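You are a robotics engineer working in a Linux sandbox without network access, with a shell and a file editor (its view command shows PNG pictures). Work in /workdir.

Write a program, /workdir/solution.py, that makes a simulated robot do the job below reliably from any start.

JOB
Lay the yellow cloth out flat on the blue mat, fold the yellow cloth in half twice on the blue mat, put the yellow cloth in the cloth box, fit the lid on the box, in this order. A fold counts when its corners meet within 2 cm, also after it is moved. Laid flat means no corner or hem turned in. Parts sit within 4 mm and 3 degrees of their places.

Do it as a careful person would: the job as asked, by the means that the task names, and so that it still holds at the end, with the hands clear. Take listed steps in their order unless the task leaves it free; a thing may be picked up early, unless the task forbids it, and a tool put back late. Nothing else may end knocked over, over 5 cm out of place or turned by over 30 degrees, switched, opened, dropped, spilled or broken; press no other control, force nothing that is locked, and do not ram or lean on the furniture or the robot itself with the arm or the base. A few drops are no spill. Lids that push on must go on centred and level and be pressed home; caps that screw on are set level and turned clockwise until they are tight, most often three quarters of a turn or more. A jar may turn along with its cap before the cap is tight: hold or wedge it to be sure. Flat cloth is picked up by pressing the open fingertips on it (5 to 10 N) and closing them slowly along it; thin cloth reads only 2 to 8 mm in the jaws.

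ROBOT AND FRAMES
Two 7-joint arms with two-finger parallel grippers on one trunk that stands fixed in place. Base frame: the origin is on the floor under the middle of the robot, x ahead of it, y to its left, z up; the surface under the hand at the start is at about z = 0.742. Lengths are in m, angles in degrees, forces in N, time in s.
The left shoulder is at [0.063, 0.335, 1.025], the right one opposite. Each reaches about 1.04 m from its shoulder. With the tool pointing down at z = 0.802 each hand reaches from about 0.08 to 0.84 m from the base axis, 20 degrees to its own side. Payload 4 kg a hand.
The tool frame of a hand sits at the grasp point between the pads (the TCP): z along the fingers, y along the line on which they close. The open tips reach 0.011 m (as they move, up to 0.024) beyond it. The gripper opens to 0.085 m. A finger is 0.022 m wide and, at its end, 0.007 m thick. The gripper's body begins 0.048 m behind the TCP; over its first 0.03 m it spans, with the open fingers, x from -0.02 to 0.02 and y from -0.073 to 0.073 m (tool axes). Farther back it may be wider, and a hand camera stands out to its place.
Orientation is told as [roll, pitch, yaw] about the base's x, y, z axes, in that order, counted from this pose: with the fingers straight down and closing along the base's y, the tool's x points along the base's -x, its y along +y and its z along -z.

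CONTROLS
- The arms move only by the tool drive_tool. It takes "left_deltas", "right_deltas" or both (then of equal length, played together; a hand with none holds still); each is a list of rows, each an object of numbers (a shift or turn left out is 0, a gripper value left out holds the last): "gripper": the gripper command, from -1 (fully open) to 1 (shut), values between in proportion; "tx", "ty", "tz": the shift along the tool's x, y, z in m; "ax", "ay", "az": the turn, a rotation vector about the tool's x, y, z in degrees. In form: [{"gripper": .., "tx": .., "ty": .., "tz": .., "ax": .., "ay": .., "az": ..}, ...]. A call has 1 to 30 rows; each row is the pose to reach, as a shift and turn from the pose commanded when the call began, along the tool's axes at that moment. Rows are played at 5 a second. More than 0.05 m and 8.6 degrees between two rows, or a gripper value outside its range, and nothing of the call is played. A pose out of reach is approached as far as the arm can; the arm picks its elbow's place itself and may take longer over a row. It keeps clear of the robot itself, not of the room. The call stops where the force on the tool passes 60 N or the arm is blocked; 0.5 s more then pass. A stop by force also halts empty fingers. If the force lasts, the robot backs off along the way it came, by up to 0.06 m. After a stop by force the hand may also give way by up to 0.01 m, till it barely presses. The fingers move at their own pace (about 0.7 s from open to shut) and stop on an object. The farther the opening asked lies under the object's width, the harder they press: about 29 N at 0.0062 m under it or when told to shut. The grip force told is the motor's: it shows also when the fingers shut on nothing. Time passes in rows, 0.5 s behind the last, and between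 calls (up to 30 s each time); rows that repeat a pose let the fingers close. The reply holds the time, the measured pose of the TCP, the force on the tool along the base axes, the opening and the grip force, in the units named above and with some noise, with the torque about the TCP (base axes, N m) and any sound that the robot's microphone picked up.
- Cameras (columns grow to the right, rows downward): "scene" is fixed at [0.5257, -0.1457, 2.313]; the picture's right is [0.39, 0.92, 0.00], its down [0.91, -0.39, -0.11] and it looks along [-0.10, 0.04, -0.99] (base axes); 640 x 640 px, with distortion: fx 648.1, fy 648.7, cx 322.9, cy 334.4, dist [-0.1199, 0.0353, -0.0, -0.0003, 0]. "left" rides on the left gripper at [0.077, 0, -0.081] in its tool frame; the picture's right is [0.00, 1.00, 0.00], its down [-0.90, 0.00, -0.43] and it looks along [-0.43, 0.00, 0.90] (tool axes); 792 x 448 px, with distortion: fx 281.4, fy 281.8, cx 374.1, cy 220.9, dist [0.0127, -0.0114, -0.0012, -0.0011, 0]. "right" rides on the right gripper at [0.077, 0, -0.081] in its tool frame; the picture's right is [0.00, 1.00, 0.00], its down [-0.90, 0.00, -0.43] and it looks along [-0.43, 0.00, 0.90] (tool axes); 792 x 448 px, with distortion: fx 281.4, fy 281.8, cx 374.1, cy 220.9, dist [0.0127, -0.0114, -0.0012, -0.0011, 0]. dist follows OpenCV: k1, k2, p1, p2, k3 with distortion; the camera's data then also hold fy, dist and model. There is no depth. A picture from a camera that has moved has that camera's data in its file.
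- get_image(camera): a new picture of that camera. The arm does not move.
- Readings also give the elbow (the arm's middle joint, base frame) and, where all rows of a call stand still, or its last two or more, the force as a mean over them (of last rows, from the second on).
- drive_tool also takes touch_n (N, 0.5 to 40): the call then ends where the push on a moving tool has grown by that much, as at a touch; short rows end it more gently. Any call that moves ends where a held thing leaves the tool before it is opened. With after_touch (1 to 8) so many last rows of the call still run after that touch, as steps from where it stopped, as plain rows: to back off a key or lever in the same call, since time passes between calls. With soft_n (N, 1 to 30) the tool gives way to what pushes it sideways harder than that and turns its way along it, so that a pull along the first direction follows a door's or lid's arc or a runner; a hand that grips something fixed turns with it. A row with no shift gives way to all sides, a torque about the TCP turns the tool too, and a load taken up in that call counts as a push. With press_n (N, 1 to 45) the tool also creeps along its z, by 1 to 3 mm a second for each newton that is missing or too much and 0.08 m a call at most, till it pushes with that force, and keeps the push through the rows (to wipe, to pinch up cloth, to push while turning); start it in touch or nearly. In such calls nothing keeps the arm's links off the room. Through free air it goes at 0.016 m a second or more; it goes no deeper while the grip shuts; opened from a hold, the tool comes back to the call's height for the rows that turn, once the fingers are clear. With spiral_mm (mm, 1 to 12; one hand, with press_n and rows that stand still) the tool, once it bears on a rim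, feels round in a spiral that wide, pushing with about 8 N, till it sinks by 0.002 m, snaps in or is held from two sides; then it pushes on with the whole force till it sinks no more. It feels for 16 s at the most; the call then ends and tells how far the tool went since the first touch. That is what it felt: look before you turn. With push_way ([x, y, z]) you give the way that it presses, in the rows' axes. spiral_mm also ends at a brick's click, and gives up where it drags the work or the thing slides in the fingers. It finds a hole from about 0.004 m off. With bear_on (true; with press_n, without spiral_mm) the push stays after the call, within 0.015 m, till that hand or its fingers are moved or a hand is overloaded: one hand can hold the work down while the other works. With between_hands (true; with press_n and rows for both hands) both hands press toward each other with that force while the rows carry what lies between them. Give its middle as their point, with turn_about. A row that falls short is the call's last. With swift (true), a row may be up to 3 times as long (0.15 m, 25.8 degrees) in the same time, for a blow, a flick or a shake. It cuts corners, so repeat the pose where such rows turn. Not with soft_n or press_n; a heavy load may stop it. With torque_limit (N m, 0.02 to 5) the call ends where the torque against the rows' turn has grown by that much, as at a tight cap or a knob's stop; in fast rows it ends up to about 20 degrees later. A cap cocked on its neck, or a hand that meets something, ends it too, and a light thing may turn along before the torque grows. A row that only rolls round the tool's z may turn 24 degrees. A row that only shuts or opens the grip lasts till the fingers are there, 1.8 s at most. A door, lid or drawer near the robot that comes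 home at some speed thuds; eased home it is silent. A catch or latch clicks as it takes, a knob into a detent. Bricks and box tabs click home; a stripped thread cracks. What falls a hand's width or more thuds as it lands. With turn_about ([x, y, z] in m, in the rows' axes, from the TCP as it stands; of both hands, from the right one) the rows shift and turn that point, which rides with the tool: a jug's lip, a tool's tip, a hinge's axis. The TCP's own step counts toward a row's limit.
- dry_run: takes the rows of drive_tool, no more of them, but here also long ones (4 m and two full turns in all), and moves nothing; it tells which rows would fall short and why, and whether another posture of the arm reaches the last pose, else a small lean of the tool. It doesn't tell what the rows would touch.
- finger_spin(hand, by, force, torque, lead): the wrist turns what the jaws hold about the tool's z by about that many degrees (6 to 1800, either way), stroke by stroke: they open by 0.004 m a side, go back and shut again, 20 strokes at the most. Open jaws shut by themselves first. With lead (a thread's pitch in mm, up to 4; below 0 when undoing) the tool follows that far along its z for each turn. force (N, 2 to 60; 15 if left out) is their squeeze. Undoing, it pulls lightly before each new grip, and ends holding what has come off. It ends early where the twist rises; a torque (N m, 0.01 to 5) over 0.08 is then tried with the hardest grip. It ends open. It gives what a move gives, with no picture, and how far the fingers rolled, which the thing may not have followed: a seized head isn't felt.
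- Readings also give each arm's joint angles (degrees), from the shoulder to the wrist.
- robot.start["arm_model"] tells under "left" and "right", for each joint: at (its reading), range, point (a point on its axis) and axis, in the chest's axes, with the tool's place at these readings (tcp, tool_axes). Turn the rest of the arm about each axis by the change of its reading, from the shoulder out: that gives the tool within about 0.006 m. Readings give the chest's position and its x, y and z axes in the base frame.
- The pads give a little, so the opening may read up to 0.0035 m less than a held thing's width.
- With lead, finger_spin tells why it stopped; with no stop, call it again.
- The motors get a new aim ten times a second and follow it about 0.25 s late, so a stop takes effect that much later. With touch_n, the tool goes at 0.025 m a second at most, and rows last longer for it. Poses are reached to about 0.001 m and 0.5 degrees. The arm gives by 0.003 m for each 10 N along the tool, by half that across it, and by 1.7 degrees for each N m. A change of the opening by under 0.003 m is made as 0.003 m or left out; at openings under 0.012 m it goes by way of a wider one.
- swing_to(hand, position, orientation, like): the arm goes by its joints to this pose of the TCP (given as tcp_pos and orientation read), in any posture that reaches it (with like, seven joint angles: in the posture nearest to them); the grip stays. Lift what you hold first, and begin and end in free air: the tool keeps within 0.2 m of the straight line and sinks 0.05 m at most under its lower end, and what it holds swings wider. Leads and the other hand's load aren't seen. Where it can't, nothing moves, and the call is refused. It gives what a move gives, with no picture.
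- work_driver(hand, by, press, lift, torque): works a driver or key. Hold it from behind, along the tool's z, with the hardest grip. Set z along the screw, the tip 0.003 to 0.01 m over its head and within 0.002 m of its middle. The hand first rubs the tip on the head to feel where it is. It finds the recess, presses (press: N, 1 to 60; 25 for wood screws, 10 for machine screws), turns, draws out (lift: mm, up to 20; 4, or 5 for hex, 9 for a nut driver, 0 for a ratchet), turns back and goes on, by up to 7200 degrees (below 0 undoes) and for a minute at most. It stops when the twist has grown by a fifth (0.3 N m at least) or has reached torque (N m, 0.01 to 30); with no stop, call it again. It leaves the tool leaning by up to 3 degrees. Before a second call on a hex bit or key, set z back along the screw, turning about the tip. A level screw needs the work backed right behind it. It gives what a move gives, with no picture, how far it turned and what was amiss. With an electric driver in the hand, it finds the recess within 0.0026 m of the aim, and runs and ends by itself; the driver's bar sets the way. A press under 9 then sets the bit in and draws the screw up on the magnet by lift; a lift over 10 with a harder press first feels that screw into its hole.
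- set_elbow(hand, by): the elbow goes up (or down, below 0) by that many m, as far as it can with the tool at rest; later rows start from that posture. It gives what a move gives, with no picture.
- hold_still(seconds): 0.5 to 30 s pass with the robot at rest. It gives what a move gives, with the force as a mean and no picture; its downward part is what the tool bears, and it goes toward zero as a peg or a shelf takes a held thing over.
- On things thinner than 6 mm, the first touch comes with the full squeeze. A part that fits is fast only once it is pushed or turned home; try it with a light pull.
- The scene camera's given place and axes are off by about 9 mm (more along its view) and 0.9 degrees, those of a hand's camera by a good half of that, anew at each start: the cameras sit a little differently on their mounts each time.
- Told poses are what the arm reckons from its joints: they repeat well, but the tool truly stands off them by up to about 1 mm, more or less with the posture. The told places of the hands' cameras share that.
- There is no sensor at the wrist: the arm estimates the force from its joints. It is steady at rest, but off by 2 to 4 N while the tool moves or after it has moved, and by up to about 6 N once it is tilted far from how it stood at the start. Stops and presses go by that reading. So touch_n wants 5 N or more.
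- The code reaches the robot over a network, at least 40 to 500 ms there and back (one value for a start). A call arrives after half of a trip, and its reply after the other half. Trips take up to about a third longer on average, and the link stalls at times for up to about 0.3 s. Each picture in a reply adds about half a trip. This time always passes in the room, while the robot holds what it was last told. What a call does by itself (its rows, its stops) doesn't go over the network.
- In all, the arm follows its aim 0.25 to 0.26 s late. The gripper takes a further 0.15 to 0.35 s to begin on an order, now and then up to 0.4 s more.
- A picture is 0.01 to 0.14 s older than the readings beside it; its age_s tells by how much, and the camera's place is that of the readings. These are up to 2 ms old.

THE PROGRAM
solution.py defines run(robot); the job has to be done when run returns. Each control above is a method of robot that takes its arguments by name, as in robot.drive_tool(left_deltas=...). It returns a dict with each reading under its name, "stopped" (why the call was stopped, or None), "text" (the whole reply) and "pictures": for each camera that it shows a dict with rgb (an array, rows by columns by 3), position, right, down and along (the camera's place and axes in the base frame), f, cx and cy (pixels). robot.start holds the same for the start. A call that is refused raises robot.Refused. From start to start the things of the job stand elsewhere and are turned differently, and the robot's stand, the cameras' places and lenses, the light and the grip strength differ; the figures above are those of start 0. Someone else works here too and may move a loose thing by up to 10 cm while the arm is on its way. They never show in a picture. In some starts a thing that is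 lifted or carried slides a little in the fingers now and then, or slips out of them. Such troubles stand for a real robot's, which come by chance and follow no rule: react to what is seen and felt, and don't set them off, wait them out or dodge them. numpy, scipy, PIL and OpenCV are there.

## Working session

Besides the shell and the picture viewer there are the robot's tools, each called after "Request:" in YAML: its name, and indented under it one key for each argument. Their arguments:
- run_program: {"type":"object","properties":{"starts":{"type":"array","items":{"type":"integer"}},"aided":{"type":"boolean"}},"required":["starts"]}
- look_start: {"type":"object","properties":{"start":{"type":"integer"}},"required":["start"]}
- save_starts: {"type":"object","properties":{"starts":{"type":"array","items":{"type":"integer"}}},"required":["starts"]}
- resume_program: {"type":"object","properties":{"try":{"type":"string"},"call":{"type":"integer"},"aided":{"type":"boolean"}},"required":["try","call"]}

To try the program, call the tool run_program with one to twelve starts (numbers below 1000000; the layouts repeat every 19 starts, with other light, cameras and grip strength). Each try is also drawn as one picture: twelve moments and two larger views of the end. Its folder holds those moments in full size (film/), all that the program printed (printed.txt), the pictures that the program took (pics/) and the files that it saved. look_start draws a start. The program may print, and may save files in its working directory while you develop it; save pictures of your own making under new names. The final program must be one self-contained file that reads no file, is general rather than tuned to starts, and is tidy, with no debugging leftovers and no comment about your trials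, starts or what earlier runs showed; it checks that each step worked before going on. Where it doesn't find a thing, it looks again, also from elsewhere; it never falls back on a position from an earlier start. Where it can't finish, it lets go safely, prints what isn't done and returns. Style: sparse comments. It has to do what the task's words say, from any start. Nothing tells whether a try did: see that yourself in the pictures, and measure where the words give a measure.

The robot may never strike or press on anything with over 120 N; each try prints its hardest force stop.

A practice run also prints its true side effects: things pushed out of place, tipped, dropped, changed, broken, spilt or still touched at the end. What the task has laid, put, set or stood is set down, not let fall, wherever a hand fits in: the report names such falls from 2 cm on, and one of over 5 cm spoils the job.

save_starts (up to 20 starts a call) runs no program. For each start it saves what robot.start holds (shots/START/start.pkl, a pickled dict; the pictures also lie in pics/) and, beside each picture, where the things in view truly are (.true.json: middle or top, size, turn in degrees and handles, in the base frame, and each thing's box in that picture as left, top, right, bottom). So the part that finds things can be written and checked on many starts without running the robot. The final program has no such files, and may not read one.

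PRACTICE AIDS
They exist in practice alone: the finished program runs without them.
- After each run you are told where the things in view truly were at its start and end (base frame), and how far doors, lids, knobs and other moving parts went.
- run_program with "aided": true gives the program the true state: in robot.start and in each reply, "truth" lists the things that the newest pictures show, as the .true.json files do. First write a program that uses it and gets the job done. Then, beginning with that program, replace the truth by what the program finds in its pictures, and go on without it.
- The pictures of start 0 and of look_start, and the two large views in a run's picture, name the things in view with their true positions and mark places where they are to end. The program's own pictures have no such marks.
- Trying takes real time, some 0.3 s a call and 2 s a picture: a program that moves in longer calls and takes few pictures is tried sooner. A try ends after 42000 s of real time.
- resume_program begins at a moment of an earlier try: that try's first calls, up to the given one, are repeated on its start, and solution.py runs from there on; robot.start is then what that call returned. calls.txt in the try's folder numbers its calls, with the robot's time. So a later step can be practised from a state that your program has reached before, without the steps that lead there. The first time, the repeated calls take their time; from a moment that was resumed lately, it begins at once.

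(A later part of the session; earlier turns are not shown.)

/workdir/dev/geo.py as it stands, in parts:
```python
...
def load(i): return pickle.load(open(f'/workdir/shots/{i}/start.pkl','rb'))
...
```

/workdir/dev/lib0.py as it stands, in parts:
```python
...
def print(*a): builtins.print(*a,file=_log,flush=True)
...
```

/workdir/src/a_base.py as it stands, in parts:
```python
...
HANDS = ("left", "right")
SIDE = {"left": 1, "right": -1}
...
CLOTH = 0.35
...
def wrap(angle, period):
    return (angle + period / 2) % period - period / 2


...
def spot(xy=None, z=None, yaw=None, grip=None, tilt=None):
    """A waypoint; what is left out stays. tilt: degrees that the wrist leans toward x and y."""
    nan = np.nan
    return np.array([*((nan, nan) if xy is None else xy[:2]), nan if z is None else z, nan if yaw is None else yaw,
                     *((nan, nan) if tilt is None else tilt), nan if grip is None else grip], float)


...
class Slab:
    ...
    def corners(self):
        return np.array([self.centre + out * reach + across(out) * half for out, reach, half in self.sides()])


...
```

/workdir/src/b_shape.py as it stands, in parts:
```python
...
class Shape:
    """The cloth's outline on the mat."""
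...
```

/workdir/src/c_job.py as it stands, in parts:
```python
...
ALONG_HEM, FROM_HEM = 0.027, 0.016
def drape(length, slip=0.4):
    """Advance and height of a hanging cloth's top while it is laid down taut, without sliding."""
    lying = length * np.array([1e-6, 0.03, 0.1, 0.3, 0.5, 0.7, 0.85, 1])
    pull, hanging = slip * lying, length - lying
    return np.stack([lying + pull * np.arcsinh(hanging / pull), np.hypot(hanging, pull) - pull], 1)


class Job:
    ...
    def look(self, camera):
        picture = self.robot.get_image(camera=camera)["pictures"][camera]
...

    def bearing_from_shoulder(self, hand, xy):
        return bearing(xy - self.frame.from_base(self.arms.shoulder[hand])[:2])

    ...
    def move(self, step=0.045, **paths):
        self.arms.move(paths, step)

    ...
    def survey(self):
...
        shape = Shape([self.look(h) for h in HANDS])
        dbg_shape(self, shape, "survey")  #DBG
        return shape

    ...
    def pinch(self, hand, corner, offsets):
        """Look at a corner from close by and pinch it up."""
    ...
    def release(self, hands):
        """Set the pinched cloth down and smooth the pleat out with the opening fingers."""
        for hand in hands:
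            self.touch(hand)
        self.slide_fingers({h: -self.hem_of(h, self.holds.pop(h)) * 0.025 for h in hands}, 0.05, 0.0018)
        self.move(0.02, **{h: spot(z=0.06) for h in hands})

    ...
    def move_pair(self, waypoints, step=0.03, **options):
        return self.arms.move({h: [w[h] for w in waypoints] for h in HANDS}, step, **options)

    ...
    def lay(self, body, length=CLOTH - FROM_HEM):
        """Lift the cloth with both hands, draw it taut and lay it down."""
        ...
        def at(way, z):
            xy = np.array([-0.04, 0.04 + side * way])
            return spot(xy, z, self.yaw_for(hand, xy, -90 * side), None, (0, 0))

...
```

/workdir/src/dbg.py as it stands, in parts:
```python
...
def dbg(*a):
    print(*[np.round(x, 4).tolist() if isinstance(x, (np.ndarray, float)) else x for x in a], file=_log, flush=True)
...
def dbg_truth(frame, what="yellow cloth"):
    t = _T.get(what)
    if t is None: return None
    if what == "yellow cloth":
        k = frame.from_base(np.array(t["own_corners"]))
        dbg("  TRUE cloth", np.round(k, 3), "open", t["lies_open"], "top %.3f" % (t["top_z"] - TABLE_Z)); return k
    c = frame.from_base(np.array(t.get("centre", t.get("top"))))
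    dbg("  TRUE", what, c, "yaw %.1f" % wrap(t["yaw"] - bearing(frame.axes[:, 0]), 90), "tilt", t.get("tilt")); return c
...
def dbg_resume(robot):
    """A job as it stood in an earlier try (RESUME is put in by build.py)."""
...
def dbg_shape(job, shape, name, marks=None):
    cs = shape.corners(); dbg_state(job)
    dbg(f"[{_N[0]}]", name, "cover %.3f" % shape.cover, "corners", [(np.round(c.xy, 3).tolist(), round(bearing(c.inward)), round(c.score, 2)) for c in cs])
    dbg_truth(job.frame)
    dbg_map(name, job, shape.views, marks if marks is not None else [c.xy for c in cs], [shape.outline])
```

```bash
cd /workdir && cat src/c_job.py
```

```text
# ---------------------------------------------------------------- the job

LID_PARK = np.array([-0.08, 0.43])
KNOB_HEIGHT, KNOB_GRIP = 0.038, 0.017
SIGN_X = 0.2
PINCH, PRESS = 0.04, 0.0025
ALONG_HEM, FROM_HEM = 0.027, 0.016


def drape(length, slip=0.4):
    """Advance and height of a hanging cloth's top while it is laid down taut, without sliding."""
    lying = length * np.array([1e-6, 0.03, 0.1, 0.3, 0.5, 0.7, 0.85, 1])
    pull, hanging = slip * lying, length - lying
    return np.stack([lying + pull * np.arcsinh(hanging / pull), np.hypot(hanging, pull) - pull], 1)


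class Job:
    def __init__(self, robot):
        self.robot, self.frame = robot, Frame()
        self.arms = Arms(robot, self.frame)
        self.mounts = {camera: np.zeros(6) for camera in ("scene",) + HANDS}
        self.lid = self.box = None
        self.holds = {}

    def look(self, camera):
        picture = self.robot.get_image(camera=camera)["pictures"][camera]
        return View(picture, self.frame, self.mounts[camera], camera if camera in HANDS else None)

    def bearing_from_shoulder(self, hand, xy):
        return bearing(xy - self.frame.from_base(self.arms.shoulder[hand])[:2])

    def easy_yaw(self, hand, xy, spare=25):
        """A yaw near zero that the wrist takes over xy."""
        side = SIDE[hand]
        return side * max(0.0, side * self.bearing_from_shoulder(hand, xy) + spare)

    def move(self, step=0.045, **paths):
        self.arms.move(paths, step)

    # ------------------------------------------------------------ getting ready

    def get_ready(self):
        arms = self.arms
        try:
            self.move(**{h: spot(arms.shoulder[h][:2] + [0.32, -0.02 * SIDE[h]], 0.31, grip=OPEN) for h in HANDS})
        except Trouble:
            pass
        for hand in HANDS:
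            arms.swing_home(hand)
        views = [self.look(h) for h in HANDS]
        self.find_mat(views)
        self.find_box_and_lid()
        views += self.calibrate()
        self.refine_mat(views)

    def find_mat(self, views):
        mat = locate_mat(views) or locate_mat(views + [self.look("scene")])
        if mat is None:
            raise Trouble("the mat is not in sight")
        self.frame.shift(mat.centre, mat.yaw)
        self.refine_mat(views)

    def refine_mat(self, views):
        mat = Slab((0, 0), 0, MAT, 0, 0)
        if fit_slabs([(mat, views, blueness, 0.08)])[0] > 0.4:
            self.frame.shift(mat.centre, mat.yaw)
            for slab in filter(None, (self.lid, self.box)):
                slab.centre, slab.yaw = (slab.centre - mat.centre) @ turn_z(mat.yaw)[:2, :2], slab.yaw - mat.yaw
        self.arms.adopt()
        dbg("mat", self.frame.origin, bearing(self.frame.axes[:, 0]), _T.get("blue mat"))  #DBG

    def find_box_and_lid(self):
        self.move(**{h: spot((-0.06, 0.3 * SIDE[h]), 0.33, self.easy_yaw(h, np.array([-0.06, 0.3 * SIDE[h]])), OPEN, (0, 0)) for h in HANDS})
        views = [self.look(h) for h in HANDS]
        self.lid = locate_lid(views)
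        self.box = self.lid and locate_box(views, self.lid)
        if not self.box:
            raise Trouble("the box or its lid is not in sight")

    def calibrate(self):
        """Measure how the hand cameras sit, on the lid and on the box."""
        slabs = {"left": self.lid, "right": self.box}
        views = {h: [] for h in HANDS}
        for turn, z in ((175, 0.27), (100, 0.22), (25, 0.27)):
            self.move(**{h: spot(s.centre, z, self.easy_yaw(h, s.centre, turn)) for h, s in slabs.items()})
            for h in HANDS:
                views[h].append(self.look(h))
        for h, slab in slabs.items():
            quality = fit_slabs([(slab, views[h], whiteness, 0.15)], [self.mounts[h]])
            dbg("calib", h, quality, self.mounts[h], slab.centre, slab.yaw, slab.size)  #DBG
        dbg_truth(self.frame, "box lid"); dbg_truth(self.frame, "cloth box"); dbg_state(self)  #DBG
        return views["left"] + views["right"]

    # ------------------------------------------------------------ the lid

    def stance(self, hand, xy, yaws):
        """Of these yaws, the first that reaches xy with the least lean, and that lean."""
        side, toward = SIDE[hand], self.bearing_from_shoulder(hand, xy)
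        options = [(yaw, self.arms.level_tilt(hand, xy, yaw)) for yaw in yaws if 12 < side * (yaw - toward) < 290]
        options = [option for option in options if option[1] is not None]
        return min(options, key=lambda option: round(norm(option[1]) / 8), default=None)

    def knob_under(self, hand):
        """Where the knob is, seen from just above it; None if it is not about there."""
        grid = Grid(self.lid.centre - 0.07, self.lid.centre + 0.07, 0.001)
        view = self.look(hand)
        green = np.nan_to_num(grid.share([view], lambda c: greenness(c) > 0.1, KNOB_HEIGHT)).astype(np.float32)
        disc = np.float32(norm(np.stack(np.mgrid[-16:17, -16:17], -1)) < 16)
        fits = cv2.filter2D(green, -1, disc / disc.sum(), borderType=cv2.BORDER_CONSTANT)
        if fits.max() < 0.8:
            return None
        places = grid.xy[fits > fits.max() - 0.03]
        return places[np.argmax(norm(places - view.pose()[0][:2]))]

    def take_lid(self, hand):
        arms, lid, side = self.arms, self.lid, SIDE[hand]
        toward = self.bearing_from_shoulder(hand, lid.centre)
        stance = self.stance(hand, lid.centre, [toward + side * 75, toward + side * 180])
        if stance is None:
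            raise Trouble("the lid is out of reach")
        self.move(**{hand: [self.rise(hand), spot(lid.centre, 0.11, stance[0], OPEN, stance[1]), spot(z=KNOB_HEIGHT + 0.005)]})
        knob = self.knob_under(hand)
        dbg("knob", knob, lid.centre)  #DBG
        if knob is None or norm(knob - lid.centre) > 0.006:
            raise Trouble("the lid is no longer where it was seen")
        if arms.move({hand: spot(z=KNOB_GRIP)}, 0.005, touch_n=8):
            raise Trouble("the fingers met the knob")
        self.move(**{hand: spot(grip=0)})
        self.move(0.01, **{hand: spot(z=KNOB_GRIP + 0.012)})
        if not 0.029 < arms.width(hand) < 0.035:
            raise Trouble("the knob is not in the fingers")

    def measure(self, slab, hand):
        """Look at the box or the lid from above."""
        self.move(**{hand: [self.rise(hand), self.viewpoint(hand, slab.centre, 0.27)]})
        view = self.look(hand)
        found = locate_lid([view]) if slab is self.lid else locate_box([view], self.lid)
        if found is None or fit_slabs([(found, [view], whiteness, 0.15)])[0] < 0.6:
            raise Trouble("the box or its lid is not in sight")
        slab.centre, slab.yaw = found.centre, found.yaw
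        dbg("measure", slab.centre, slab.yaw)  #DBG

    def carry_lid(self, hand, xy, yaw):
        """Take the lid by its knob and set it down on the mat at xy."""
        arms = self.arms
        for _ in range(4):
            try:
                self.take_lid(hand)
                turn, at = wrap(yaw - self.lid.yaw, 90), arms.at[hand]
                self.move(0.025, **{hand: spot(xy, yaw=at[3] + turn, tilt=turn_z(turn)[:2, :2] @ at[4:6])})
                arms.move({hand: spot(z=KNOB_GRIP - 0.004)}, 0.004, touch_n=6)
                self.lid.centre = xy
            except Trouble as trouble:
                dbg("TROUBLE", trouble)  #DBG
                pass
            self.move(**{hand: spot(grip=OPEN)})
            self.measure(self.lid, hand)
            if norm(self.lid.centre - xy) < 0.02 and abs(wrap(self.lid.yaw - yaw, 90)) < 8:
                return
        raise Trouble("the lid could not be moved")

    # ------------------------------------------------------------ handling cloth

    def viewpoint(self, hand, xy, z=0.3):
        return spot(xy, z, self.easy_yaw(hand, np.array(xy), 10), OPEN, (0, 0))

    def rise(self, hand, z=0.11):
        return spot(z=max(z, self.arms.at[hand][2]))

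    def park(self, hand):
        self.move(**{hand: [self.rise(hand), self.viewpoint(hand, (-0.1, 0.43 * SIDE[hand]))]})

    def survey(self):
        self.move(**{h: [self.rise(h), self.viewpoint(h, (-0.09, self.middle + 0.15 * SIDE[h]), 0.33)] for h in HANDS})
        shape = Shape([self.look(h) for h in HANDS])
        dbg_shape(self, shape, "survey")  #DBG
        return shape

    def survey_with(self, hand):
        views = []
        for y in (0.0, 0.18):
            self.move(**{hand: [self.rise(hand), self.viewpoint(hand, (-0.11, self.middle + SIDE[hand] * (y + 0.06)), 0.33)]})
            views.append(self.look(hand))
        shape = Shape(views)
        dbg_shape(self, shape, "survey1")  #DBG
        return shape

    def yaw_for(self, hand, xy, inward):
        """The yaw at which the held cloth leaves the fingers toward this bearing, within the wrist's range."""
        side, toward = SIDE[hand], self.bearing_from_shoulder(hand, xy)
        turn = 150 + wrap(side * (inward - self.holds[hand] - toward) - 150, 360)
        return toward + side * np.clip(turn, 0, 300)

    def pinch_stance(self, hand, corner, offsets):
        """Cost, yaw, lean and offset for a pinch that closes along one of the corner's hems; None if out of reach.

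        An offset is the bearing into the cloth less the hand's yaw; the earlier ones are preferred."""
        side, xy = SIDE[hand], corner.xy + 0.03 * corner.inward
        toward = self.bearing_from_shoulder(hand, xy)
        options = []
        for rank, offset in enumerate(offsets):
            for skew in range(-30, 31, 10):
                turn = (side * (bearing(corner.inward) + skew - side * offset - toward)) % 360
                yaw = toward + side * turn
                for lean in range(-24, 25, 4):
                    tilt = lean * heading(yaw)
                    axes = self.arms.leaning(tilt) @ turn_z(yaw) @ DOWN
                    camera = at_height(xy, 0) + np.array([[0.1, 0.025, -0.11], [0.1, -0.025, -0.11]]) @ axes.T
                    if (turn < 280 and camera[:, 0].max() < SIGN_X
                            and self.arms.reaches(hand, self.frame.to_base(at_height(xy, 0.02)), self.frame.axes @ axes)):
                        options.append((abs(skew) + abs(lean) + 30 * rank, yaw, tilt, side * offset - skew))
        return min(options, key=lambda option: option[0], default=None)

    def hem_of(self, hand, offset):
        """The way along which the hand's fingers close, into the cloth."""
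        return heading(self.arms.at[hand][3] + 90 * np.sign(wrap(offset, 360)))

    def touch(self, hand):
        self.move(0.02, **{hand: spot(z=min(0.012, self.arms.at[hand][2]))})
        if not self.arms.move({hand: spot(z=-0.016)}, 0.004, touch_n=6):
            raise Trouble("the fingers did not meet the mat")

    def slide_fingers(self, shifts, width, press=PRESS):
        """Open or shut the fingers slowly while their tips press on the cloth and the hands shift."""
        paths = {}
        for h, shift in shifts.items():
            at = self.arms.at[h]
            first = at[6]
            widths = np.arange(first, 0.0149, -0.005) if width < first else [first, *np.arange(0.015, width + 0.001, 0.005)]
            paths[h] = [spot(at[:2] + shift * (w - first) / (width - first), grip=w,
                             z=at[2] - press + finger_shortfall(first) - finger_shortfall(w) + 0.0003 * (k % 2))
                        for k, w in enumerate(widths)] + [spot(grip=width)]
        self.move(**paths)

    def pinch(self, hand, corner, offsets):
        """Look at a corner from close by and pinch it up."""
        stance = self.pinch_stance(hand, corner, offsets)
        if stance is None:
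            raise Trouble("the cloth is out of reach")
        _, yaw, tilt, offset = stance
        for attempt in range(3):
            self.move(**{hand: [self.rise(hand, 0.09), spot(corner.xy + 0.03 * corner.inward, 0.09, yaw, OPEN, tilt)]})
            near = Shape([self.look(hand)])
            seen = min(near.corners(0.04) + [near.hem_near(corner.xy)], key=lambda c: norm(c.xy - corner.xy) - 0.02 * (c.score > 0))
            dbg_map("close", self, near.views, [seen.xy, corner.xy], [near.outline]); dbg("close", hand, corner.xy, seen.xy, round(seen.score, 2), round(yaw), tilt, offset)  #DBG
            if norm(seen.xy - corner.xy) > 0.025 or seen.inward @ corner.inward < 0.5:
                raise Trouble("the cloth is no longer where it was seen")
            corner = Corner(seen.xy, corner.inward, corner.score)
            hem = self.hem_of(hand, offset)
            width = PINCH + 0.005 * attempt
            along, deep = ALONG_HEM + 0.003 * attempt, FROM_HEM + 0.006 * attempt
            inset = (along + deep) / 2 ** 0.5 * corner.inward + (along - deep) / 2 ** 0.5 * across(corner.inward) * np.sign(across(corner.inward) @ hem)
            self.move(0.03, **{hand: [spot(corner.xy + inset, 0.07, grip=width), spot(z=0.012)]})
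            self.touch(hand)
            self.slide_fingers({hand: hem * width / 2}, 0, PRESS + 0.0007 * attempt)
            self.move(0.01, **{hand: spot(z=0.015)})
            if self.arms.width(hand) > 0.0006:
                self.holds[hand] = offset
                return
            dbg("MISS", hand)  #DBG
            self.move(**{hand: spot(grip=PINCH)})
        raise Trouble("the cloth could not be pinched")

    def check_holds(self):
        for hand in self.holds:
            if self.arms.width(hand) < 0.0004:
                raise Trouble(f"the {hand} hand has lost the cloth")

    def release(self, hands):
        """Set the pinched cloth down and smooth the pleat out with the opening fingers."""
        for hand in hands:
            self.touch(hand)
        self.slide_fingers({h: -self.hem_of(h, self.holds.pop(h)) * 0.025 for h in hands}, 0.05, 0.0018)
        self.move(0.02, **{h: spot(z=0.06) for h in hands})

    def pair(self, x, z, gap, body, tilt=(0, 0)):
        """Waypoints of both hands holding an edge along y; the cloth lies toward +x (body 1) or -x (body -1)."""
        places = {h: np.array([x, self.middle + SIDE[h] * gap / 2]) for h in HANDS}
        return {h: spot(xy, z, self.yaw_for(h, xy, bearing([body, -SIDE[h]])), None, tilt) for h, xy in places.items()}

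    def move_pair(self, waypoints, step=0.03, **options):
        return self.arms.move({h: [w[h] for w in waypoints] for h in HANDS}, step, **options)

    def gap(self):
        return norm(self.arms.tip("left") - self.arms.tip("right"))

    def lay(self, body, length=CLOTH - FROM_HEM):
        """Lift the cloth with both hands, draw it taut and lay it down."""
        gap = np.clip(self.gap(), 0.2, 0.25)
        foot, tilt = (-0.22, np.zeros(2)) if body < 0 else (0.15, np.array([-25, 0]))
        self.move(0.03, **{h: spot(z=0.1) for h in HANDS})
        self.move_pair([self.pair(-0.05 + 0.1 * body, 0.39, gap, body, tilt)])
        self.check_holds()
        self.move_pair([self.pair(-0.05 + 0.1 * body, 0.39, 0.42, body, tilt)], 0.004, touch_n=5)
        gap = self.gap() - 0.004
        dbg("gap", gap)  #DBG
        path = drape(length)
        self.move_pair([self.pair(foot + 0.01 * body, 0.38, gap, body, tilt)] * 3
                       + [self.pair(foot - body * a * 1.03, z + 0.008, gap, body, tilt * z / length) for a, z in path], 0.025)
        self.check_holds()

    # ------------------------------------------------------------ laying the cloth flat

    @property
    def middle(self):
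        """The y at which the cloth is laid: between box and lid, and as near the robot's middle as that allows."""
        low = self.box.corners()[:, 1].max() + 0.21
        high = self.lid.corners()[:, 1].min() - 0.22
        return float(np.clip(self.frame.from_base([0.6, 0, 0])[1], low, high)) if low < high else (low + high) / 2

    def trail(self, hand):
        """Hang the cloth from one hand and draw it out along the mat."""
        side = SIDE[hand]

        def at(way, z):
            xy = np.array([-0.04, 0.04 + side * way])
            return spot(xy, z, self.yaw_for(hand, xy, -90 * side), None, (0, 0))

        rise = [self.rise(hand), at(-0.08, max(0.3, self.arms.at[hand][2])), at(-0.19, 0.44)]
        self.move(0.03, **{hand: rise + [at(a - 0.21, z + 0.012) for a, z in drape(0.43)[1:]]})
        self.check_holds()

    def let_go(self):
        """Bring down whatever cloth the hands still hold, and open them."""
        self.holds = {h: offset for h, offset in self.holds.items() if self.arms.width(h) > 0.0003}
        for h in HANDS:
            if h not in self.holds:
                self.move(**{h: spot(z=self.arms.at[h][2] + 0.02, grip=0.045)})
        if max([self.arms.at[h][2] for h in self.holds], default=0) > 0.04:
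            if len(self.holds) == 2:
                self.lay(-1)
            else:
                hand, = self.holds
                self.park(OTHER[hand])
                self.trail(hand)
        if self.holds:
            self.release(list(self.holds))

    def side_tips(self, shape, axis):
        """Tips that stick out beside the line from the held corner along axis, the most promising first."""
        tip = self.arms.tip("left")[:2]
        tips = [c for c in shape.corners() if 0.15 < norm(c.xy - tip) < 0.35 and (c.xy - tip) @ axis > 0.03]
        return sorted(tips, key=lambda c: -abs((c.xy - tip) @ across(axis)) - 0.15 * c.score)

    def open_out(self, shape):
        """Hold one corner, draw the cloth out, and drape it from that corner and from the tip that sticks out beside it."""
        offsets = (-135, -45, 135)
        corners = [c for c in shape.corners() if self.pinch_stance("left", c, offsets)]
        if not corners:
            raise Trouble("no corner of the cloth is in reach")
        self.park("right")
        self.pinch("left", max(corners, key=lambda c: c.score + 2 * norm(c.xy - shape.centre)), offsets)
        self.trail("left")
        shape = self.survey_with("right")
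        tip = self.arms.tip("left")[:2]
        axis = unit(shape.outline[np.argmax(norm(shape.outline - tip))] - tip)
        for corner in self.side_tips(shape, axis):
            body = 1 if (corner.xy - tip) @ across(axis) < 0 else -1
            offsets = (-45, -135) if body > 0 else (-135, 135)
            if self.pinch_stance("right", corner, offsets):
                dbg("pick", corner.xy, corner.score, "body", body)  #DBG
                self.move(left=spot(tilt=(0, 25)))
                self.pinch("right", corner, offsets)
                self.lay(body, 0.3)
                break
        self.move(left=spot(tilt=(0, 0)))
        self.release(list(self.holds))

    def edge_to_lift(self, shape):
        """The best two neighbouring corners across the robot's front, and the side on which the cloth lies."""
        corners = [c for c in shape.corners() if c.score > (0.4 if shape.cover > 0.75 else 0.68)]
        best, best_score = None, 0
        for left in corners:
            for right in corners:
                along = unit(left.xy - right.xy)
                body = 1 if (shape.centre - left.xy) @ across(along) < 0 else -1
                inner, pair = -body * across(along), {"left": left, "right": right}
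                if (0.27 < norm(left.xy - right.xy) < 0.365 and along[1] > 0.6
                        and left.inward @ unit(inner - along) > 0.88 and right.inward @ unit(inner + along) > 0.88
                        and left.score + right.score > best_score
                        and all(self.pinch_stance(h, pair[h], self.edge_offsets(body)) for h in HANDS)):
                    best, best_score = (pair, body), left.score + right.score
        return best

    @staticmethod
    def edge_offsets(body):
        return (-45, -135) if body > 0 else (-135, 135)

    def spread(self):
        for _ in range(5):
            try:
                shape = self.survey()
                if shape.cover > 0.965 and min([c.score for c in shape.corners()[:4]]) > 0.85:
                    return shape
                edge = self.edge_to_lift(shape)
                if edge:
                    pair, body = edge
                    dbg("edge", body)  #DBG
                    for hand in HANDS:
                        self.pinch(hand, pair[hand], self.edge_offsets(body))
                    self.lay(body)
                    self.release(HANDS)
                else:
                    self.open_out(shape)
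            except Trouble as trouble:
                dbg("TROUBLE", trouble)  #DBG
                self.let_go()
        self.survey()
        raise Trouble("the cloth does not lie flat")
```

```bash
cd /workdir && cat shots/1/pics/*scene.true.json | python3 -c "
import json,sys
d=json.load(sys.stdin)
for t in (d if isinstance(d,list) else d.get('things',d)):
    print(t)
" | cut -c1-700; cat dev/x2.py dev/lg.sh dev/sm.sh dev/maps.py; nproc; ls runs/013_start1
```

```text
{'name': 'yellow cloth', 'centre': [0.502, -0.035, 0.761], 'corners': [[0.495, -0.133, 0.753], [0.608, -0.059, 0.749], [0.623, 0.081, 0.743], [0.396, -0.018, 0.745]], 'top_z': 0.81, 'own_corners': [[0.467, -0.006, 0.743], [0.407, -0.074, 0.745], [0.493, -0.112, 0.743], [0.623, 0.081, 0.743]], 'lies_open': 0.27, 'box': [265, 304, 360, 415]}
{'name': 'blue mat', 'top': [0.556, -0.048, 0.742], 'size': [0.487, 1.02], 'yaw': -174.0}
{'name': 'cloth box', 'top': [0.543, -0.396, 0.746], 'size': [0.244, 0.244], 'yaw': -84.0}
{'name': 'box lid', 'centre': [0.572, 0.291, 0.761], 'size': [0.254, 0.254, 0.038], 'yaw': 13.0, 'tilt': 0, 'foot_top_z': [0.742, 0.78], 'box': [391, 327, 529, 460]}
{'name': 'cloth box', 'centre': [0.543, -0.396, 0.764], 'size': [0.25, 0.25, 0.045], 'yaw': -84.0, 'tilt': 0, 'foot_top_z': [0.742, 0.787], 'box': [79, 294, 204, 414]}

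def run(robot):
    job = dbg_resume(robot); arms = job.arms
    def truth():
        for h in HANDS: job.look(h)
        return dbg_truth(job.frame)
    try:
        K = truth()
        # name, left yaw, inset along x, inset along y, opening, inner finger fixed
        for name, yaw, ix, iy, w, fixed in (("y40", 0, 0.016, 0.027, 0.04, 1), ("diag50", 45, 0.029, 0.029, 0.05, 1), ("x40", 90, 0.027, 0.016, 0.04, 0),
                                     ("cross40", 135, 0.026, 0.026, 0.04, 0), ("y30", 0, 0.012, 0.022, 0.03, 1), ("diag40", 45, 0.026, 0.026, 0.04, 0)):
            c = {"left": K[0], "right": K[1]}; ey = unit((K[0] - K[1])[:2]); ex = -across(ey); rot = bearing(ex)
            dbg("=====", name)
            xy = {h: c[h][:2] + ix * ex - SIDE[h] * iy * ey for h in HANDS}
            yw = {h: SIDE[h] * yaw + rot for h in HANDS}
            inw = {h: heading(yw[h] - SIDE[h] * 90) * fixed for h in HANDS}
            job.move(0.04, **{h: [job.rise(h, 0.06), spot(xy[h], 0.06, yw[h], w, (0, 0)), spot(z=0.01)] for h in HANDS})
            for h in HANDS: job.touch(h)
            z0 = {h: arms.at[h][2] + finger_shortfall(0) - finger_shortfall(w) for h in HANDS}
            job.slide_fingers({h: inw[h] * w / 2 for h in HANDS}, 0)
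            job.move(0.015, **{h: spot(z=0.07) for h in HANDS})
            truth()
            job.move(0.015, **{h: spot(z=z0[h] + 0.001) for h in HANDS}); job.move(0.015, **{h: spot(z=z0[h]) for h in HANDS})
            job.slide_fingers({h: -inw[h] * (w + 0.015) / 2 for h in HANDS}, w + 0.015)
            job.move(0.03, **{h: [spot(z=0.05), spot(xy[h] + 0.02 * ex, 0.12, SIDE[h] * 20, OPEN)] for h in HANDS})
            K = truth()
    except Exception:
        dbg(_tb.format_exc()); print(_tb.format_exc()[-60:])
#!/bin/bash
# lg.sh rundir [from_call] [to_call]: compact log with moves
awk -v a=${2:-0} -v b=${3:-99999} '{ if (match($0,/^    #[0-9]+/)) { n=substr($0,6,RLENGTH-5)+0 } if (n>=a && n<=b) print }' runs/$1/log.txt | sed -E 's/ q \[[^]]*\]//; s/^    //; s/, /,/g; s/stopped in row//; s/the push on the.*was asked.*/TOUCH/' | cut -c1-${W:-210}
#!/bin/bash
# sm.sh rundir...: one line per event
for r in "$@"; do echo "== $r"; grep -v "^    #\|^mat\|^calib\|^  TRUE box\|^  TRUE cloth box\|^close\|^ *File\|^ *[~^]\|^    self\|^    job\|^Traceback\|^    raise\|^measure\|^knob" runs/$r/log.txt | sed -E 's/ corners .*//; s/  TRUE cloth \[.*\]\] /open_/; s/, /,/g; s/survey/s/; s/open_open //' | cut -c1-${W:-140} | tr '\n' '|' ; echo; done
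# maps.py HEIGHT run... : one row per run with first view of each survey map (pattern via PAT)
import sys,glob,cv2,numpy as np,os,re
h=int(sys.argv[1]); pat=os.environ.get('PAT','survey'); rows=[]; W=int(os.environ.get('W',1900))
for r in sys.argv[2:]:
    row=[]
    for f in sorted(glob.glob(f'/workdir/runs/{r}/m*.jpg')):
        if not re.search(pat,os.path.basename(f)): continue
        im=cv2.imread(f)[:,:660][20:540,60:620]; t=cv2.resize(im,(int(h*560/520),h),interpolation=cv2.INTER_AREA)
        lab=r.replace('_start',':')+' '+os.path.basename(f)[1:-4]
        cv2.putText(t,lab,(2,11),0,0.38,(0,0,0),3); cv2.putText(t,lab,(2,11),0,0.38,(255,255,255),1)
        if sum(x.shape[1] for x in row)+t.shape[1]>W: rows.append(np.hstack(row)); row=[]
        row.append(t)
    if row: rows.append(np.hstack(row))
W=max(r.shape[1] for r in rows)
cv2.imwrite('/tmp/a.png',np.vstack([np.pad(r,((0,0),(0,W-r.shape[1]),(0,0))) for r in rows]))
2
calls.txt
film
film.png
log.txt
pics
printed.txt
solution.py
```

```bash
cd /workdir && python3 - <<'E'
import re
p='src/c_job.py'; s=open(p).read()
s=s.replace('''        side, toward = SIDE[hand], self.bearing_from_shoulder(hand, xy)
        turn = 150 + wrap(side * (inward - self.holds[hand] - toward) - 150, 360)
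        return toward + side * np.clip(turn, 0, 300)
''','''        side, toward = SIDE[hand], self.bearing_from_shoulder(hand, xy)
        middle = np.clip(side * (self.arms.at[hand][3] - toward), 120, 165)
        turn = middle + wrap(side * (inward - self.holds[hand] - toward) - middle, 360)
        return toward + side * np.clip(turn, 0, 285)
''')
s=s.replace('''def drape(length, slip=0.4):
    """Advance and height of a hanging cloth's top while it is laid down taut, without sliding."""
    lying = length * np.array([1e-6, 0.03, 0.1, 0.3, 0.5, 0.7, 0.85, 1])
''','''def drape(length, share=1.0, slip=0.4):
    """Advance and height of a hanging cloth's top while a share of it is laid down taut, without sliding."""
    lying = length * share * np.array([1e-6, 0.03, 0.1, 0.3, 0.5, 0.7, 0.85, 1])
''')
open(p,'w').write(s)
E
cat > dev/x3.py <<'E'

def run(robot):
    job = dbg_resume(robot); arms = job.arms
    def near_corners(shape):
        cs = sorted(shape.corners()[:4], key=lambda c: c.xy[0])[:2]
        return dict(zip(HANDS, sorted(cs, key=lambda c: -c.xy[1])))
    try:
        shape = job.survey()
        pair = near_corners(shape)
        for h in HANDS: job.pinch(h, pair[h], (-45,))
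        job.lay(1)
        job.release(HANDS)
        shape = job.survey()
        pair = near_corners(shape)
        for h in HANDS: job.pinch(h, pair[h], (-45,))
        gap = job.gap(); L = CLOTH - FROM_HEM; foot = -0.2
        job.move(0.03, **{h: spot(z=0.1) for h in HANDS})
        job.move_pair([job.pair(-0.16, 0.39, gap, 1)])
        job.move_pair([job.pair(-0.16, 0.39, 0.42, 1)], 0.004, touch_n=5)
        gap = job.gap() - 0.004; dbg("gap", gap)
        job.move_pair([job.pair(foot - 0.01, 0.38, gap, 1)] * 3)
        dbg_shape(job, Shape([job.look(h) for h in HANDS]), "hang")
        job.move_pair([job.pair(foot + a * 1.03, z + 0.008, gap, 1) for a, z in drape(L, 0.56, 0.3)], 0.025)
        dbg_shape(job, Shape([job.look(h) for h in HANDS]), "half")
        job.move_pair([job.pair(foot + 0.19, 0.15, gap, 1), job.pair(foot + 0.12, 0.14, gap, 1)], 0.025)
        dbg_shape(job, Shape([job.look(h) for h in HANDS]), "back")
        k = dbg_truth(job.frame); bottom = k[np.argsort(k[:, 2])[:2]]
        x = bottom[:, 0].mean() + 0.018
        job.move_pair([job.pair(x + 0.06, 0.11, gap, 1), job.pair(x + 0.02, 0.07, gap, 1), job.pair(x, 0.03, gap, 1)], 0.02)
        dbg_shape(job, Shape([job.look(h) for h in HANDS]), "low")
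        job.release(HANDS)
        job.survey()
    except Exception:
        dbg(_tb.format_exc()); print(_tb.format_exc()[-60:])
E
python3 build.py dev/x3.py --resume=012_start1:134
```

```text
1016 lines
```

Request:
resume_program:
  try: "012_start1"
  call: 134
  aided: true

```text
start 1: the program ran to its end; ended at 449 s after 69 calls; force stops 0; side effects: none; picture: runs/014_start1/film.png
truly, at the start (base frame, m): yellow cloth middle [0.502, -0.035, 0.761], its own corners [[0.467, -0.006, 0.743], [0.407, -0.074, 0.745], [0.493, -0.112, 0.743], [0.623, 0.081, 0.743]], 27% lying open; blue mat top [0.556, -0.048, 0.742], turned -174.0 degrees; cloth box top [0.543, -0.396, 0.746], turned -84.0 degrees; box lid middle [0.572, 0.291, 0.761], turned 13.0 degrees; cloth box middle [0.543, -0.396, 0.764], turned -84.0 degrees
truly, at the end (base frame, m): yellow cloth middle [0.528, -0.002, 0.745], its own corners [[0.451, 0.111, 0.743], [0.483, -0.188, 0.747], [0.482, -0.181, 0.743], [0.449, 0.171, 0.743]], 33% lying open; blue mat top [0.556, -0.048, 0.742], turned -174.0 degrees; cloth box top [0.543, -0.396, 0.746], turned -84.0 degrees; box lid middle [0.441, 0.373, 0.761], turned 5.0 degrees; cloth box middle [0.543, -0.396, 0.764], turned -84.0 degrees
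```

```bash
cd /workdir && W=200 dev/lg.sh 014_start1 | grep -v "^close"; PAT='survey|hang|half|back|low' python3 dev/maps.py 300 014_start1
```

```text
#135 t=324.4 l [-0.0898,0.1922,0.3304] err 0.0005 yaw 0 F [-1.9,1.3,1.3] w 0.0853 0.1 
#135 t=324.4 r [-0.0904,-0.1075,0.3298] err 0.0006 yaw -0 F [-0.4,-0.8,-2.0] w 0.0853 0.1 
[137] survey cover 0.913 corners [([-0.176,-0.144],48,0.87),([0.128,-0.126],128,0.83),([0.136,0.218],-131,0.83),([-0.176,0.198],-43,0.75)]
  TRUE cloth [[-0.178,0.2,0.001],[-0.179,-0.147,0.003],[0.13,-0.132,0.001],[0.134,0.217,0.007]] open 0.9 top 0.028
#138 t=328.1 l [-0.1538,0.1785,0.0897] err 0.0008 yaw 2 F [0.1,0.7,2.0] w 0.0853 0.0 
#140 t=330.8 l [-0.1601,0.1733,0.0121] err 0.0017 yaw 2 F [-0.1,0.6,0.9] w 0.04 0.1 
#141 t=331.8 l [-0.16,0.1732,0.0122] err 0.0017 yaw 2 F [-0.1,0.6,0.9] w 0.04 0.1 
#142 t=333.8 l [-0.1595,0.1727,-0.0013] err 0.0148 yaw 2 F [-1.2,1.1,1.0] w 0.04 0.1  5 (left hand): the force on the tool changed by as much as was asked; the commanded pose now li
#143 t=336.6 l [-0.1587,0.1606,0.0001] err 0.0022 yaw 2 F [-0.7,2.2,6.7] w 0.002 31.0 
#144 t=337.9 l [-0.1596,0.1602,0.0147] err 0.0007 yaw 2 F [-0.4,0.1,0.7] w 0.002 31.0 
#145 t=340.9 r [-0.1541,-0.1225,0.0909] err 0.0018 yaw 3 F [0.7,-1.6,-1.3] w 0.0853 0.1 
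#147 t=343.2 r [-0.1635,-0.1186,0.0117] err 0.0008 yaw 3 F [-0.1,-1.0,-0.9] w 0.0405 0.1 
#148 t=344.4 r [-0.1634,-0.1186,0.012] err 0.0006 yaw 3 F [0.1,-0.9,-0.8] w 0.0405 0.0 
#149 t=346.4 r [-0.1631,-0.1181,-0.0011] err 0.0149 yaw 3 F [1.3,-0.9,0.9] w 0.0405 0.1  6 (right hand): the force on the tool changed by as much as was asked; the commanded pose now l
#150 t=349.6 r [-0.1624,-0.1056,0.0003] err 0.0025 yaw 3 F [0.3,-1.9,5.8] w 0.002 30.5 
#151 t=350.9 r [-0.1645,-0.106,0.0146] err 0.0009 yaw 3 F [1.0,0.7,-2.6] w 0.002 31.0 
#152 t=353.2 l [-0.1605,0.1604,0.0987] err 0.0020 yaw 2 F [-2.4,1.4,0.6] w 0.002 30.6 
#152 t=353.2 r [-0.1637,-0.1054,0.0988] err 0.0012 yaw 3 F [0.3,-0.5,-2.9] w 0.002 30.7 
#153 t=356.7 l [0.0496,0.1674,0.391] err 0.0011 yaw 0 F [-1.0,-0.6,1.1] w 0.002 30.8 
#153 t=356.7 r [0.0505,-0.082,0.3886] err 0.0017 yaw 0 F [0.2,-1.8,-2.0] w 0.002 31.3 
#154 t=358.8 l [0.0492,0.179,0.3908] err 0.0731 yaw 0 F [-1.7,-2.6,1.3] w 0.002 30.9  6 (left hand): the force on the tool changed by as much as was asked; the commanded pose now li
#154 t=358.8 r [0.0487,-0.094,0.3897] err 0.0736 yaw -0 F [1.0,-0.7,-1.1] w 0.002 31.2  6 (left hand): the force on the tool changed by as much as was asked; the commanded pose now li
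gap 0.269
#155 t=365.8 l [-0.1865,0.18,0.0344] err 0.0032 yaw 0 F [0.5,-2.8,2.0] w 0.002 30.5 
#155 t=365.8 r [-0.1855,-0.093,0.0337] err 0.0018 yaw 0 F [-0.8,0.1,-1.6] w 0.002 30.3 
#156 t=367.1 l [-0.1944,0.1805,0.0083] err 0.0037 yaw 0 F [-0.1,-2.6,1.5] w 0.002 31.2 
#156 t=367.1 r [-0.1931,-0.0931,0.0071] err 0.0015 yaw 0 F [0.7,2.8,0.0] w 0.002 30.9 
#157 t=368.3 l [-0.1946,0.1807,0.0083] err 0.0038 yaw 0 F [-0.0,-2.4,1.5] w 0.002 30.9 
#158 t=369.9 l [-0.1942,0.1803,0.0016] err 0.0179 yaw 0 F [0.6,-1.9,1.8] w 0.002 30.7  4 (left hand): the force on the tool changed by as much as was asked; the commanded pose now li
#159 t=371.0 r [-0.1929,-0.0922,0.007] err 0.0015 yaw 0 F [1.4,1.8,-1.0] w 0.002 30.6 
#160 t=372.6 r [-0.1923,-0.092,0.0006] err 0.0167 yaw 0 F [-2.0,1.6,-0.7] w 0.002 30.8  4 (right hand): the force on the tool changed by as much as was asked; the commanded pose now l
#161 t=375.6 l [-0.194,0.2044,-0.002] err 0.0017 yaw -0 F [0.1,-1.6,4.3] w 0.0505 1.2 
#161 t=375.6 r [-0.1931,-0.1164,-0.0033] err 0.0014 yaw -0 F [0.8,2.5,4.2] w 0.0512 2.7 
#162 t=377.3 l [-0.194,0.2052,0.0608] err 0.0008 yaw -0 F [-1.4,1.1,1.4] w 0.0495 0.1 
#162 t=377.3 r [-0.1932,-0.1177,0.0603] err 0.0010 yaw -0 F [1.4,-1.1,-2.2] w 0.0505 0.0 
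#163 t=379.7 l [-0.0906,0.1922,0.3302] err 0.0007 yaw 0 F [-0.7,0.1,0.2] w 0.0853 0.0 
#163 t=379.7 r [-0.0915,-0.1086,0.3303] err 0.0017 yaw -0 F [-0.4,-1.2,-2.0] w 0.0853 0.1 
[165] survey cover 0.787 corners [([-0.206,-0.13],46,0.84),([0.048,0.226],-129,0.83),([0.083,-0.116],141,0.82),([-0.212,0.214],-60,0.78)]
  TRUE cloth [[-0.214,0.215,0.001],[-0.209,-0.133,0.001],[0.084,-0.121,0.001],[0.049,0.227,0.007]] open 0.78 top 0.021
#166 t=384.3 l [-0.1957,0.1881,0.0908] err 0.0011 yaw -15 F [-0.5,1.2,1.8] w 0.0853 0.0 
#168 t=386.6 l [-0.2054,0.1843,0.0123] err 0.0006 yaw -15 F [-0.6,0.5,1.4] w 0.04 0.2 
#169 t=387.7 l [-0.2048,0.1841,0.013] err 0.0011 yaw -15 F [-0.4,0.2,1.8] w 0.04 0.1 
#170 t=389.6 l [-0.2038,0.183,-0.0013] err 0.0148 yaw -15 F [-1.3,0.9,3.2] w 0.0405 0.3  5 (left hand): the force on the tool changed by as much as was asked; the commanded pose now li
#171 t=396.7 l [-0.2072,0.17,0.0003] err 0.0025 yaw -15 F [-1.7,1.9,9.1] w 0.0025 11.4 
#172 t=398.0 l [-0.2075,0.1716,0.0149] err 0.0009 yaw -15 F [-1.7,1.7,0.6] w 0.0025 10.8 
#173 t=401.0 r [-0.1829,-0.1076,0.0902] err 0.0018 yaw 1 F [-0.0,-1.5,-2.2] w 0.0853 0.1 
#175 t=403.2 r [-0.1942,-0.1004,0.0106] err 0.0015 yaw 1 F [0.7,-0.4,-1.2] w 0.04 0.1 
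#176 t=404.4 r [-0.194,-0.1005,0.0116] err 0.0005 yaw 1 F [0.7,-0.2,-1.5] w 0.04 0.0 
#177 t=406.3 r [-0.1933,-0.1006,-0.0011] err 0.0149 yaw 1 F [1.7,0.7,-0.2] w 0.04 0.1  5 (right hand): the force on the tool changed by as much as was asked; the commanded pose now l
#178 t=409.1 r [-0.1934,-0.0868,0.0003] err 0.0025 yaw 1 F [0.6,-1.6,2.6] w 0.002 30.6 
#179 t=410.3 r [-0.1941,-0.0883,0.015] err 0.0005 yaw 1 F [-0.4,1.7,-2.5] w 0.002 30.7 
#180 t=412.0 l [-0.2078,0.171,0.0998] err 0.0009 yaw -15 F [-0.9,-0.1,0.6] w 0.0025 11.4 
#180 t=412.0 r [-0.1939,-0.088,0.0996] err 0.0006 yaw 1 F [0.2,0.8,-2.7] w 0.002 30.6 
#181 t=414.9 l [-0.1609,0.1725,0.3911] err 0.0015 yaw -0 F [-0.2,-2.0,1.1] w 0.0025 11.8 
#181 t=414.9 r [-0.1602,-0.0871,0.3898] err 0.0006 yaw 0 F [-0.1,1.5,-2.3] w 0.002 30.9 
#182 t=416.6 l [-0.1613,0.1769,0.3901] err 0.0752 yaw 0 F [-0.7,-4.4,0.7] w 0.002 31.1  4 (right hand): the force on the tool changed by as much as was asked; the commanded pose now l
#182 t=416.6 r [-0.1604,-0.0913,0.3908] err 0.0761 yaw 0 F [1.2,4.6,-1.0] w 0.002 30.6  4 (right hand): the force on the tool changed by as much as was asked; the commanded pose now l
gap 0.2642
#183 t=418.3 l [-0.2093,0.1757,0.379] err 0.0018 yaw 0 F [-1.2,-2.6,0.7] w 0.002 30.5 
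#183 t=418.3 r [-0.2098,-0.0903,0.3793] err 0.0008 yaw -0 F [-0.5,3.0,-1.7] w 0.002 31.0 
[185] hang cover 1.151 corners []
  TRUE cloth [[-0.227,0.176,0.366],[-0.228,-0.1,0.368],[-0.206,-0.121,0.083],[-0.193,0.225,0.09]] open 0.14 top 0.394
#186 t=424.6 l [0.0892,0.1755,0.1096] err 0.0017 yaw 0 F [-0.9,-4.6,1.4] w 0.002 31.0 
#186 t=424.6 r [0.0899,-0.0927,0.1088] err 0.0028 yaw 0 F [-0.2,3.5,-1.6] w 0.002 30.2 
[188] half cover 0.773 corners []
  TRUE cloth [[0.072,0.175,0.097],[0.073,-0.102,0.097],[-0.092,-0.124,0.004],[-0.092,0.225,0.001]] open 0.59 top 0.125
#189 t=428.4 l [-0.078,0.1743,0.1401] err 0.0019 yaw 0 F [-1.6,-1.9,1.1] w 0.002 31.0 
#189 t=428.4 r [-0.0792,-0.0912,0.1405] err 0.0015 yaw -0 F [0.8,2.5,0.6] w 0.002 30.8 
[191] back cover 0.519 corners [([-0.09,-0.122],44,0.83),([-0.09,0.224],-42,0.77)]
  TRUE cloth [[-0.096,0.175,0.127],[-0.096,-0.101,0.129],[-0.092,-0.124,0.004],[-0.092,0.225,0.001]] open 0.33 top 0.155
  TRUE cloth [[-0.096,0.175,0.127],[-0.096,-0.101,0.129],[-0.092,-0.124,0.004],[-0.092,0.225,0.001]] open 0.33 top 0.155
#192 t=432.8 l [-0.075,0.1745,0.0298] err 0.0008 yaw 0 F [-0.3,-3.1,2.3] w 0.002 30.6 
#192 t=432.8 r [-0.0737,-0.0919,0.0297] err 0.0020 yaw -0 F [-0.3,1.9,-0.1] w 0.002 30.8 
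[194] low cover 0.297 corners [([-0.092,0.224],-43,0.76),([-0.092,-0.122],47,0.69)]
  TRUE cloth [[-0.092,0.173,0.017],[-0.091,-0.1,0.018],[-0.091,-0.124,0.003],[-0.092,0.225,0.001]] open 0.33 top 0.045
#195 t=435.3 l [-0.0749,0.1743,0.0119] err 0.0006 yaw 0 F [-1.2,-2.2,2.1] w 0.002 31.0 
#196 t=437.2 l [-0.0741,0.1741,0.0022] err 0.0182 yaw 0 F [-1.7,-1.7,2.2] w 0.002 30.8  5 (left hand): the force on the tool changed by as much as was asked; the commanded pose now li
#197 t=438.4 r [-0.0732,-0.0905,0.0124] err 0.0012 yaw -0 F [-0.2,2.3,-1.5] w 0.002 30.6 
#198 t=440.2 r [-0.0727,-0.0905,0.0015] err 0.0176 yaw -0 F [-0.2,0.4,-0.6] w 0.002 30.5  5 (right hand): the force on the tool changed by as much as was asked; the commanded pose now l
#199 t=443.1 l [-0.0747,0.1997,-0.0019] err 0.0013 yaw 0 F [-1.0,0.2,3.5] w 0.05 0.9 
#199 t=443.1 r [-0.0734,-0.1158,-0.0023] err 0.0015 yaw -0 F [1.3,2.4,1.3] w 0.0505 2.0 
#200 t=444.9 l [-0.0749,0.2002,0.0602] err 0.0013 yaw 0 F [0.0,1.5,1.1] w 0.05 0.1 
#200 t=444.9 r [-0.0737,-0.1169,0.0594] err 0.0016 yaw -0 F [1.4,-0.1,-2.9] w 0.0495 0.1 
#201 t=447.9 l [-0.0907,0.193,0.3301] err 0.0011 yaw 0 F [0.2,0.5,1.0] w 0.0853 0.0 
#201 t=447.9 r [-0.0901,-0.1072,0.3301] err 0.0006 yaw -0 F [0.2,-0.4,-2.4] w 0.0853 0.1 
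[203] survey cover 0.346 corners [([-0.088,-0.132],49,0.84),([0.021,0.226],-135,0.75),([-0.09,0.224],-42,0.74),([0.027,-0.128],137,0.7)]
  TRUE cloth [[-0.095,0.167,0.001],[-0.092,-0.133,0.005],[-0.093,-0.126,0.001],[-0.091,0.227,0.001]] open 0.33 top 0.023
```

View /tmp/a.png

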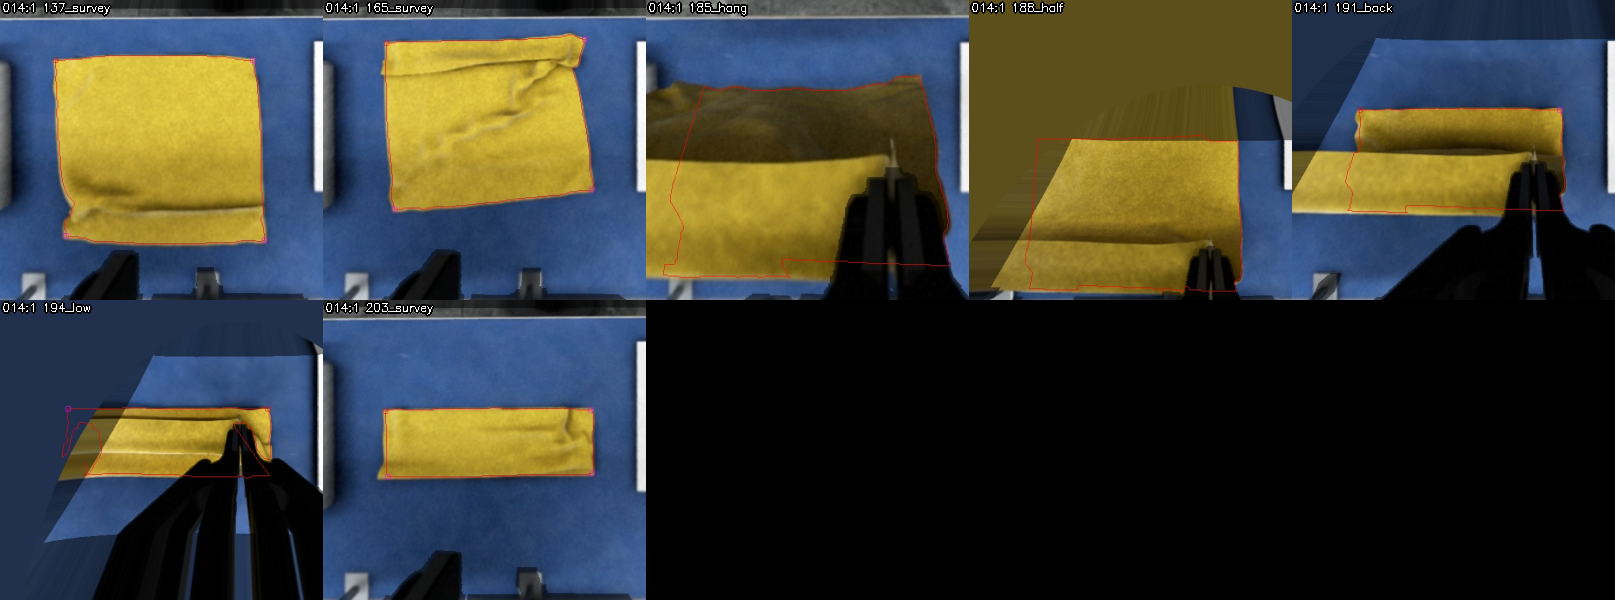

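```bash
cd /workdir && ls runs/014_start1/film runs/014_start1/pics | head -60; python3 -c "
import cv2,glob
f=sorted(glob.glob('runs/014_start1/film/*'))
print([cv2.imread(x).shape for x in f[:2]])"
```

```text
runs/014_start1/film:
00_321s.png
01_338s.png
02_338s.png
03_357s.png
04_376s.png
05_376s.png
06_397s.png
07_397s.png
08_418s.png
09_443s.png
10_443s.png
11_449s.png

runs/014_start1/pics:
172_left.json
172_left.png
173_right.json
173_right.png
175_left.json
175_left.png
183_right.json
183_right.png
203_left.json
203_left.png
204_right.json
204_right.png
206_left.json
206_left.png
214_right.json
214_right.png
225_left.json
225_left.png
226_right.json
226_right.png
228_left.json
228_left.png
229_right.json
229_right.png
231_left.json
231_left.png
232_right.json
232_right.png
234_left.json
234_left.png
235_right.json
235_right.png
244_left.json
244_left.png
245_right.json
245_right.png
[(400, 640, 3), (400, 640, 3)]
```

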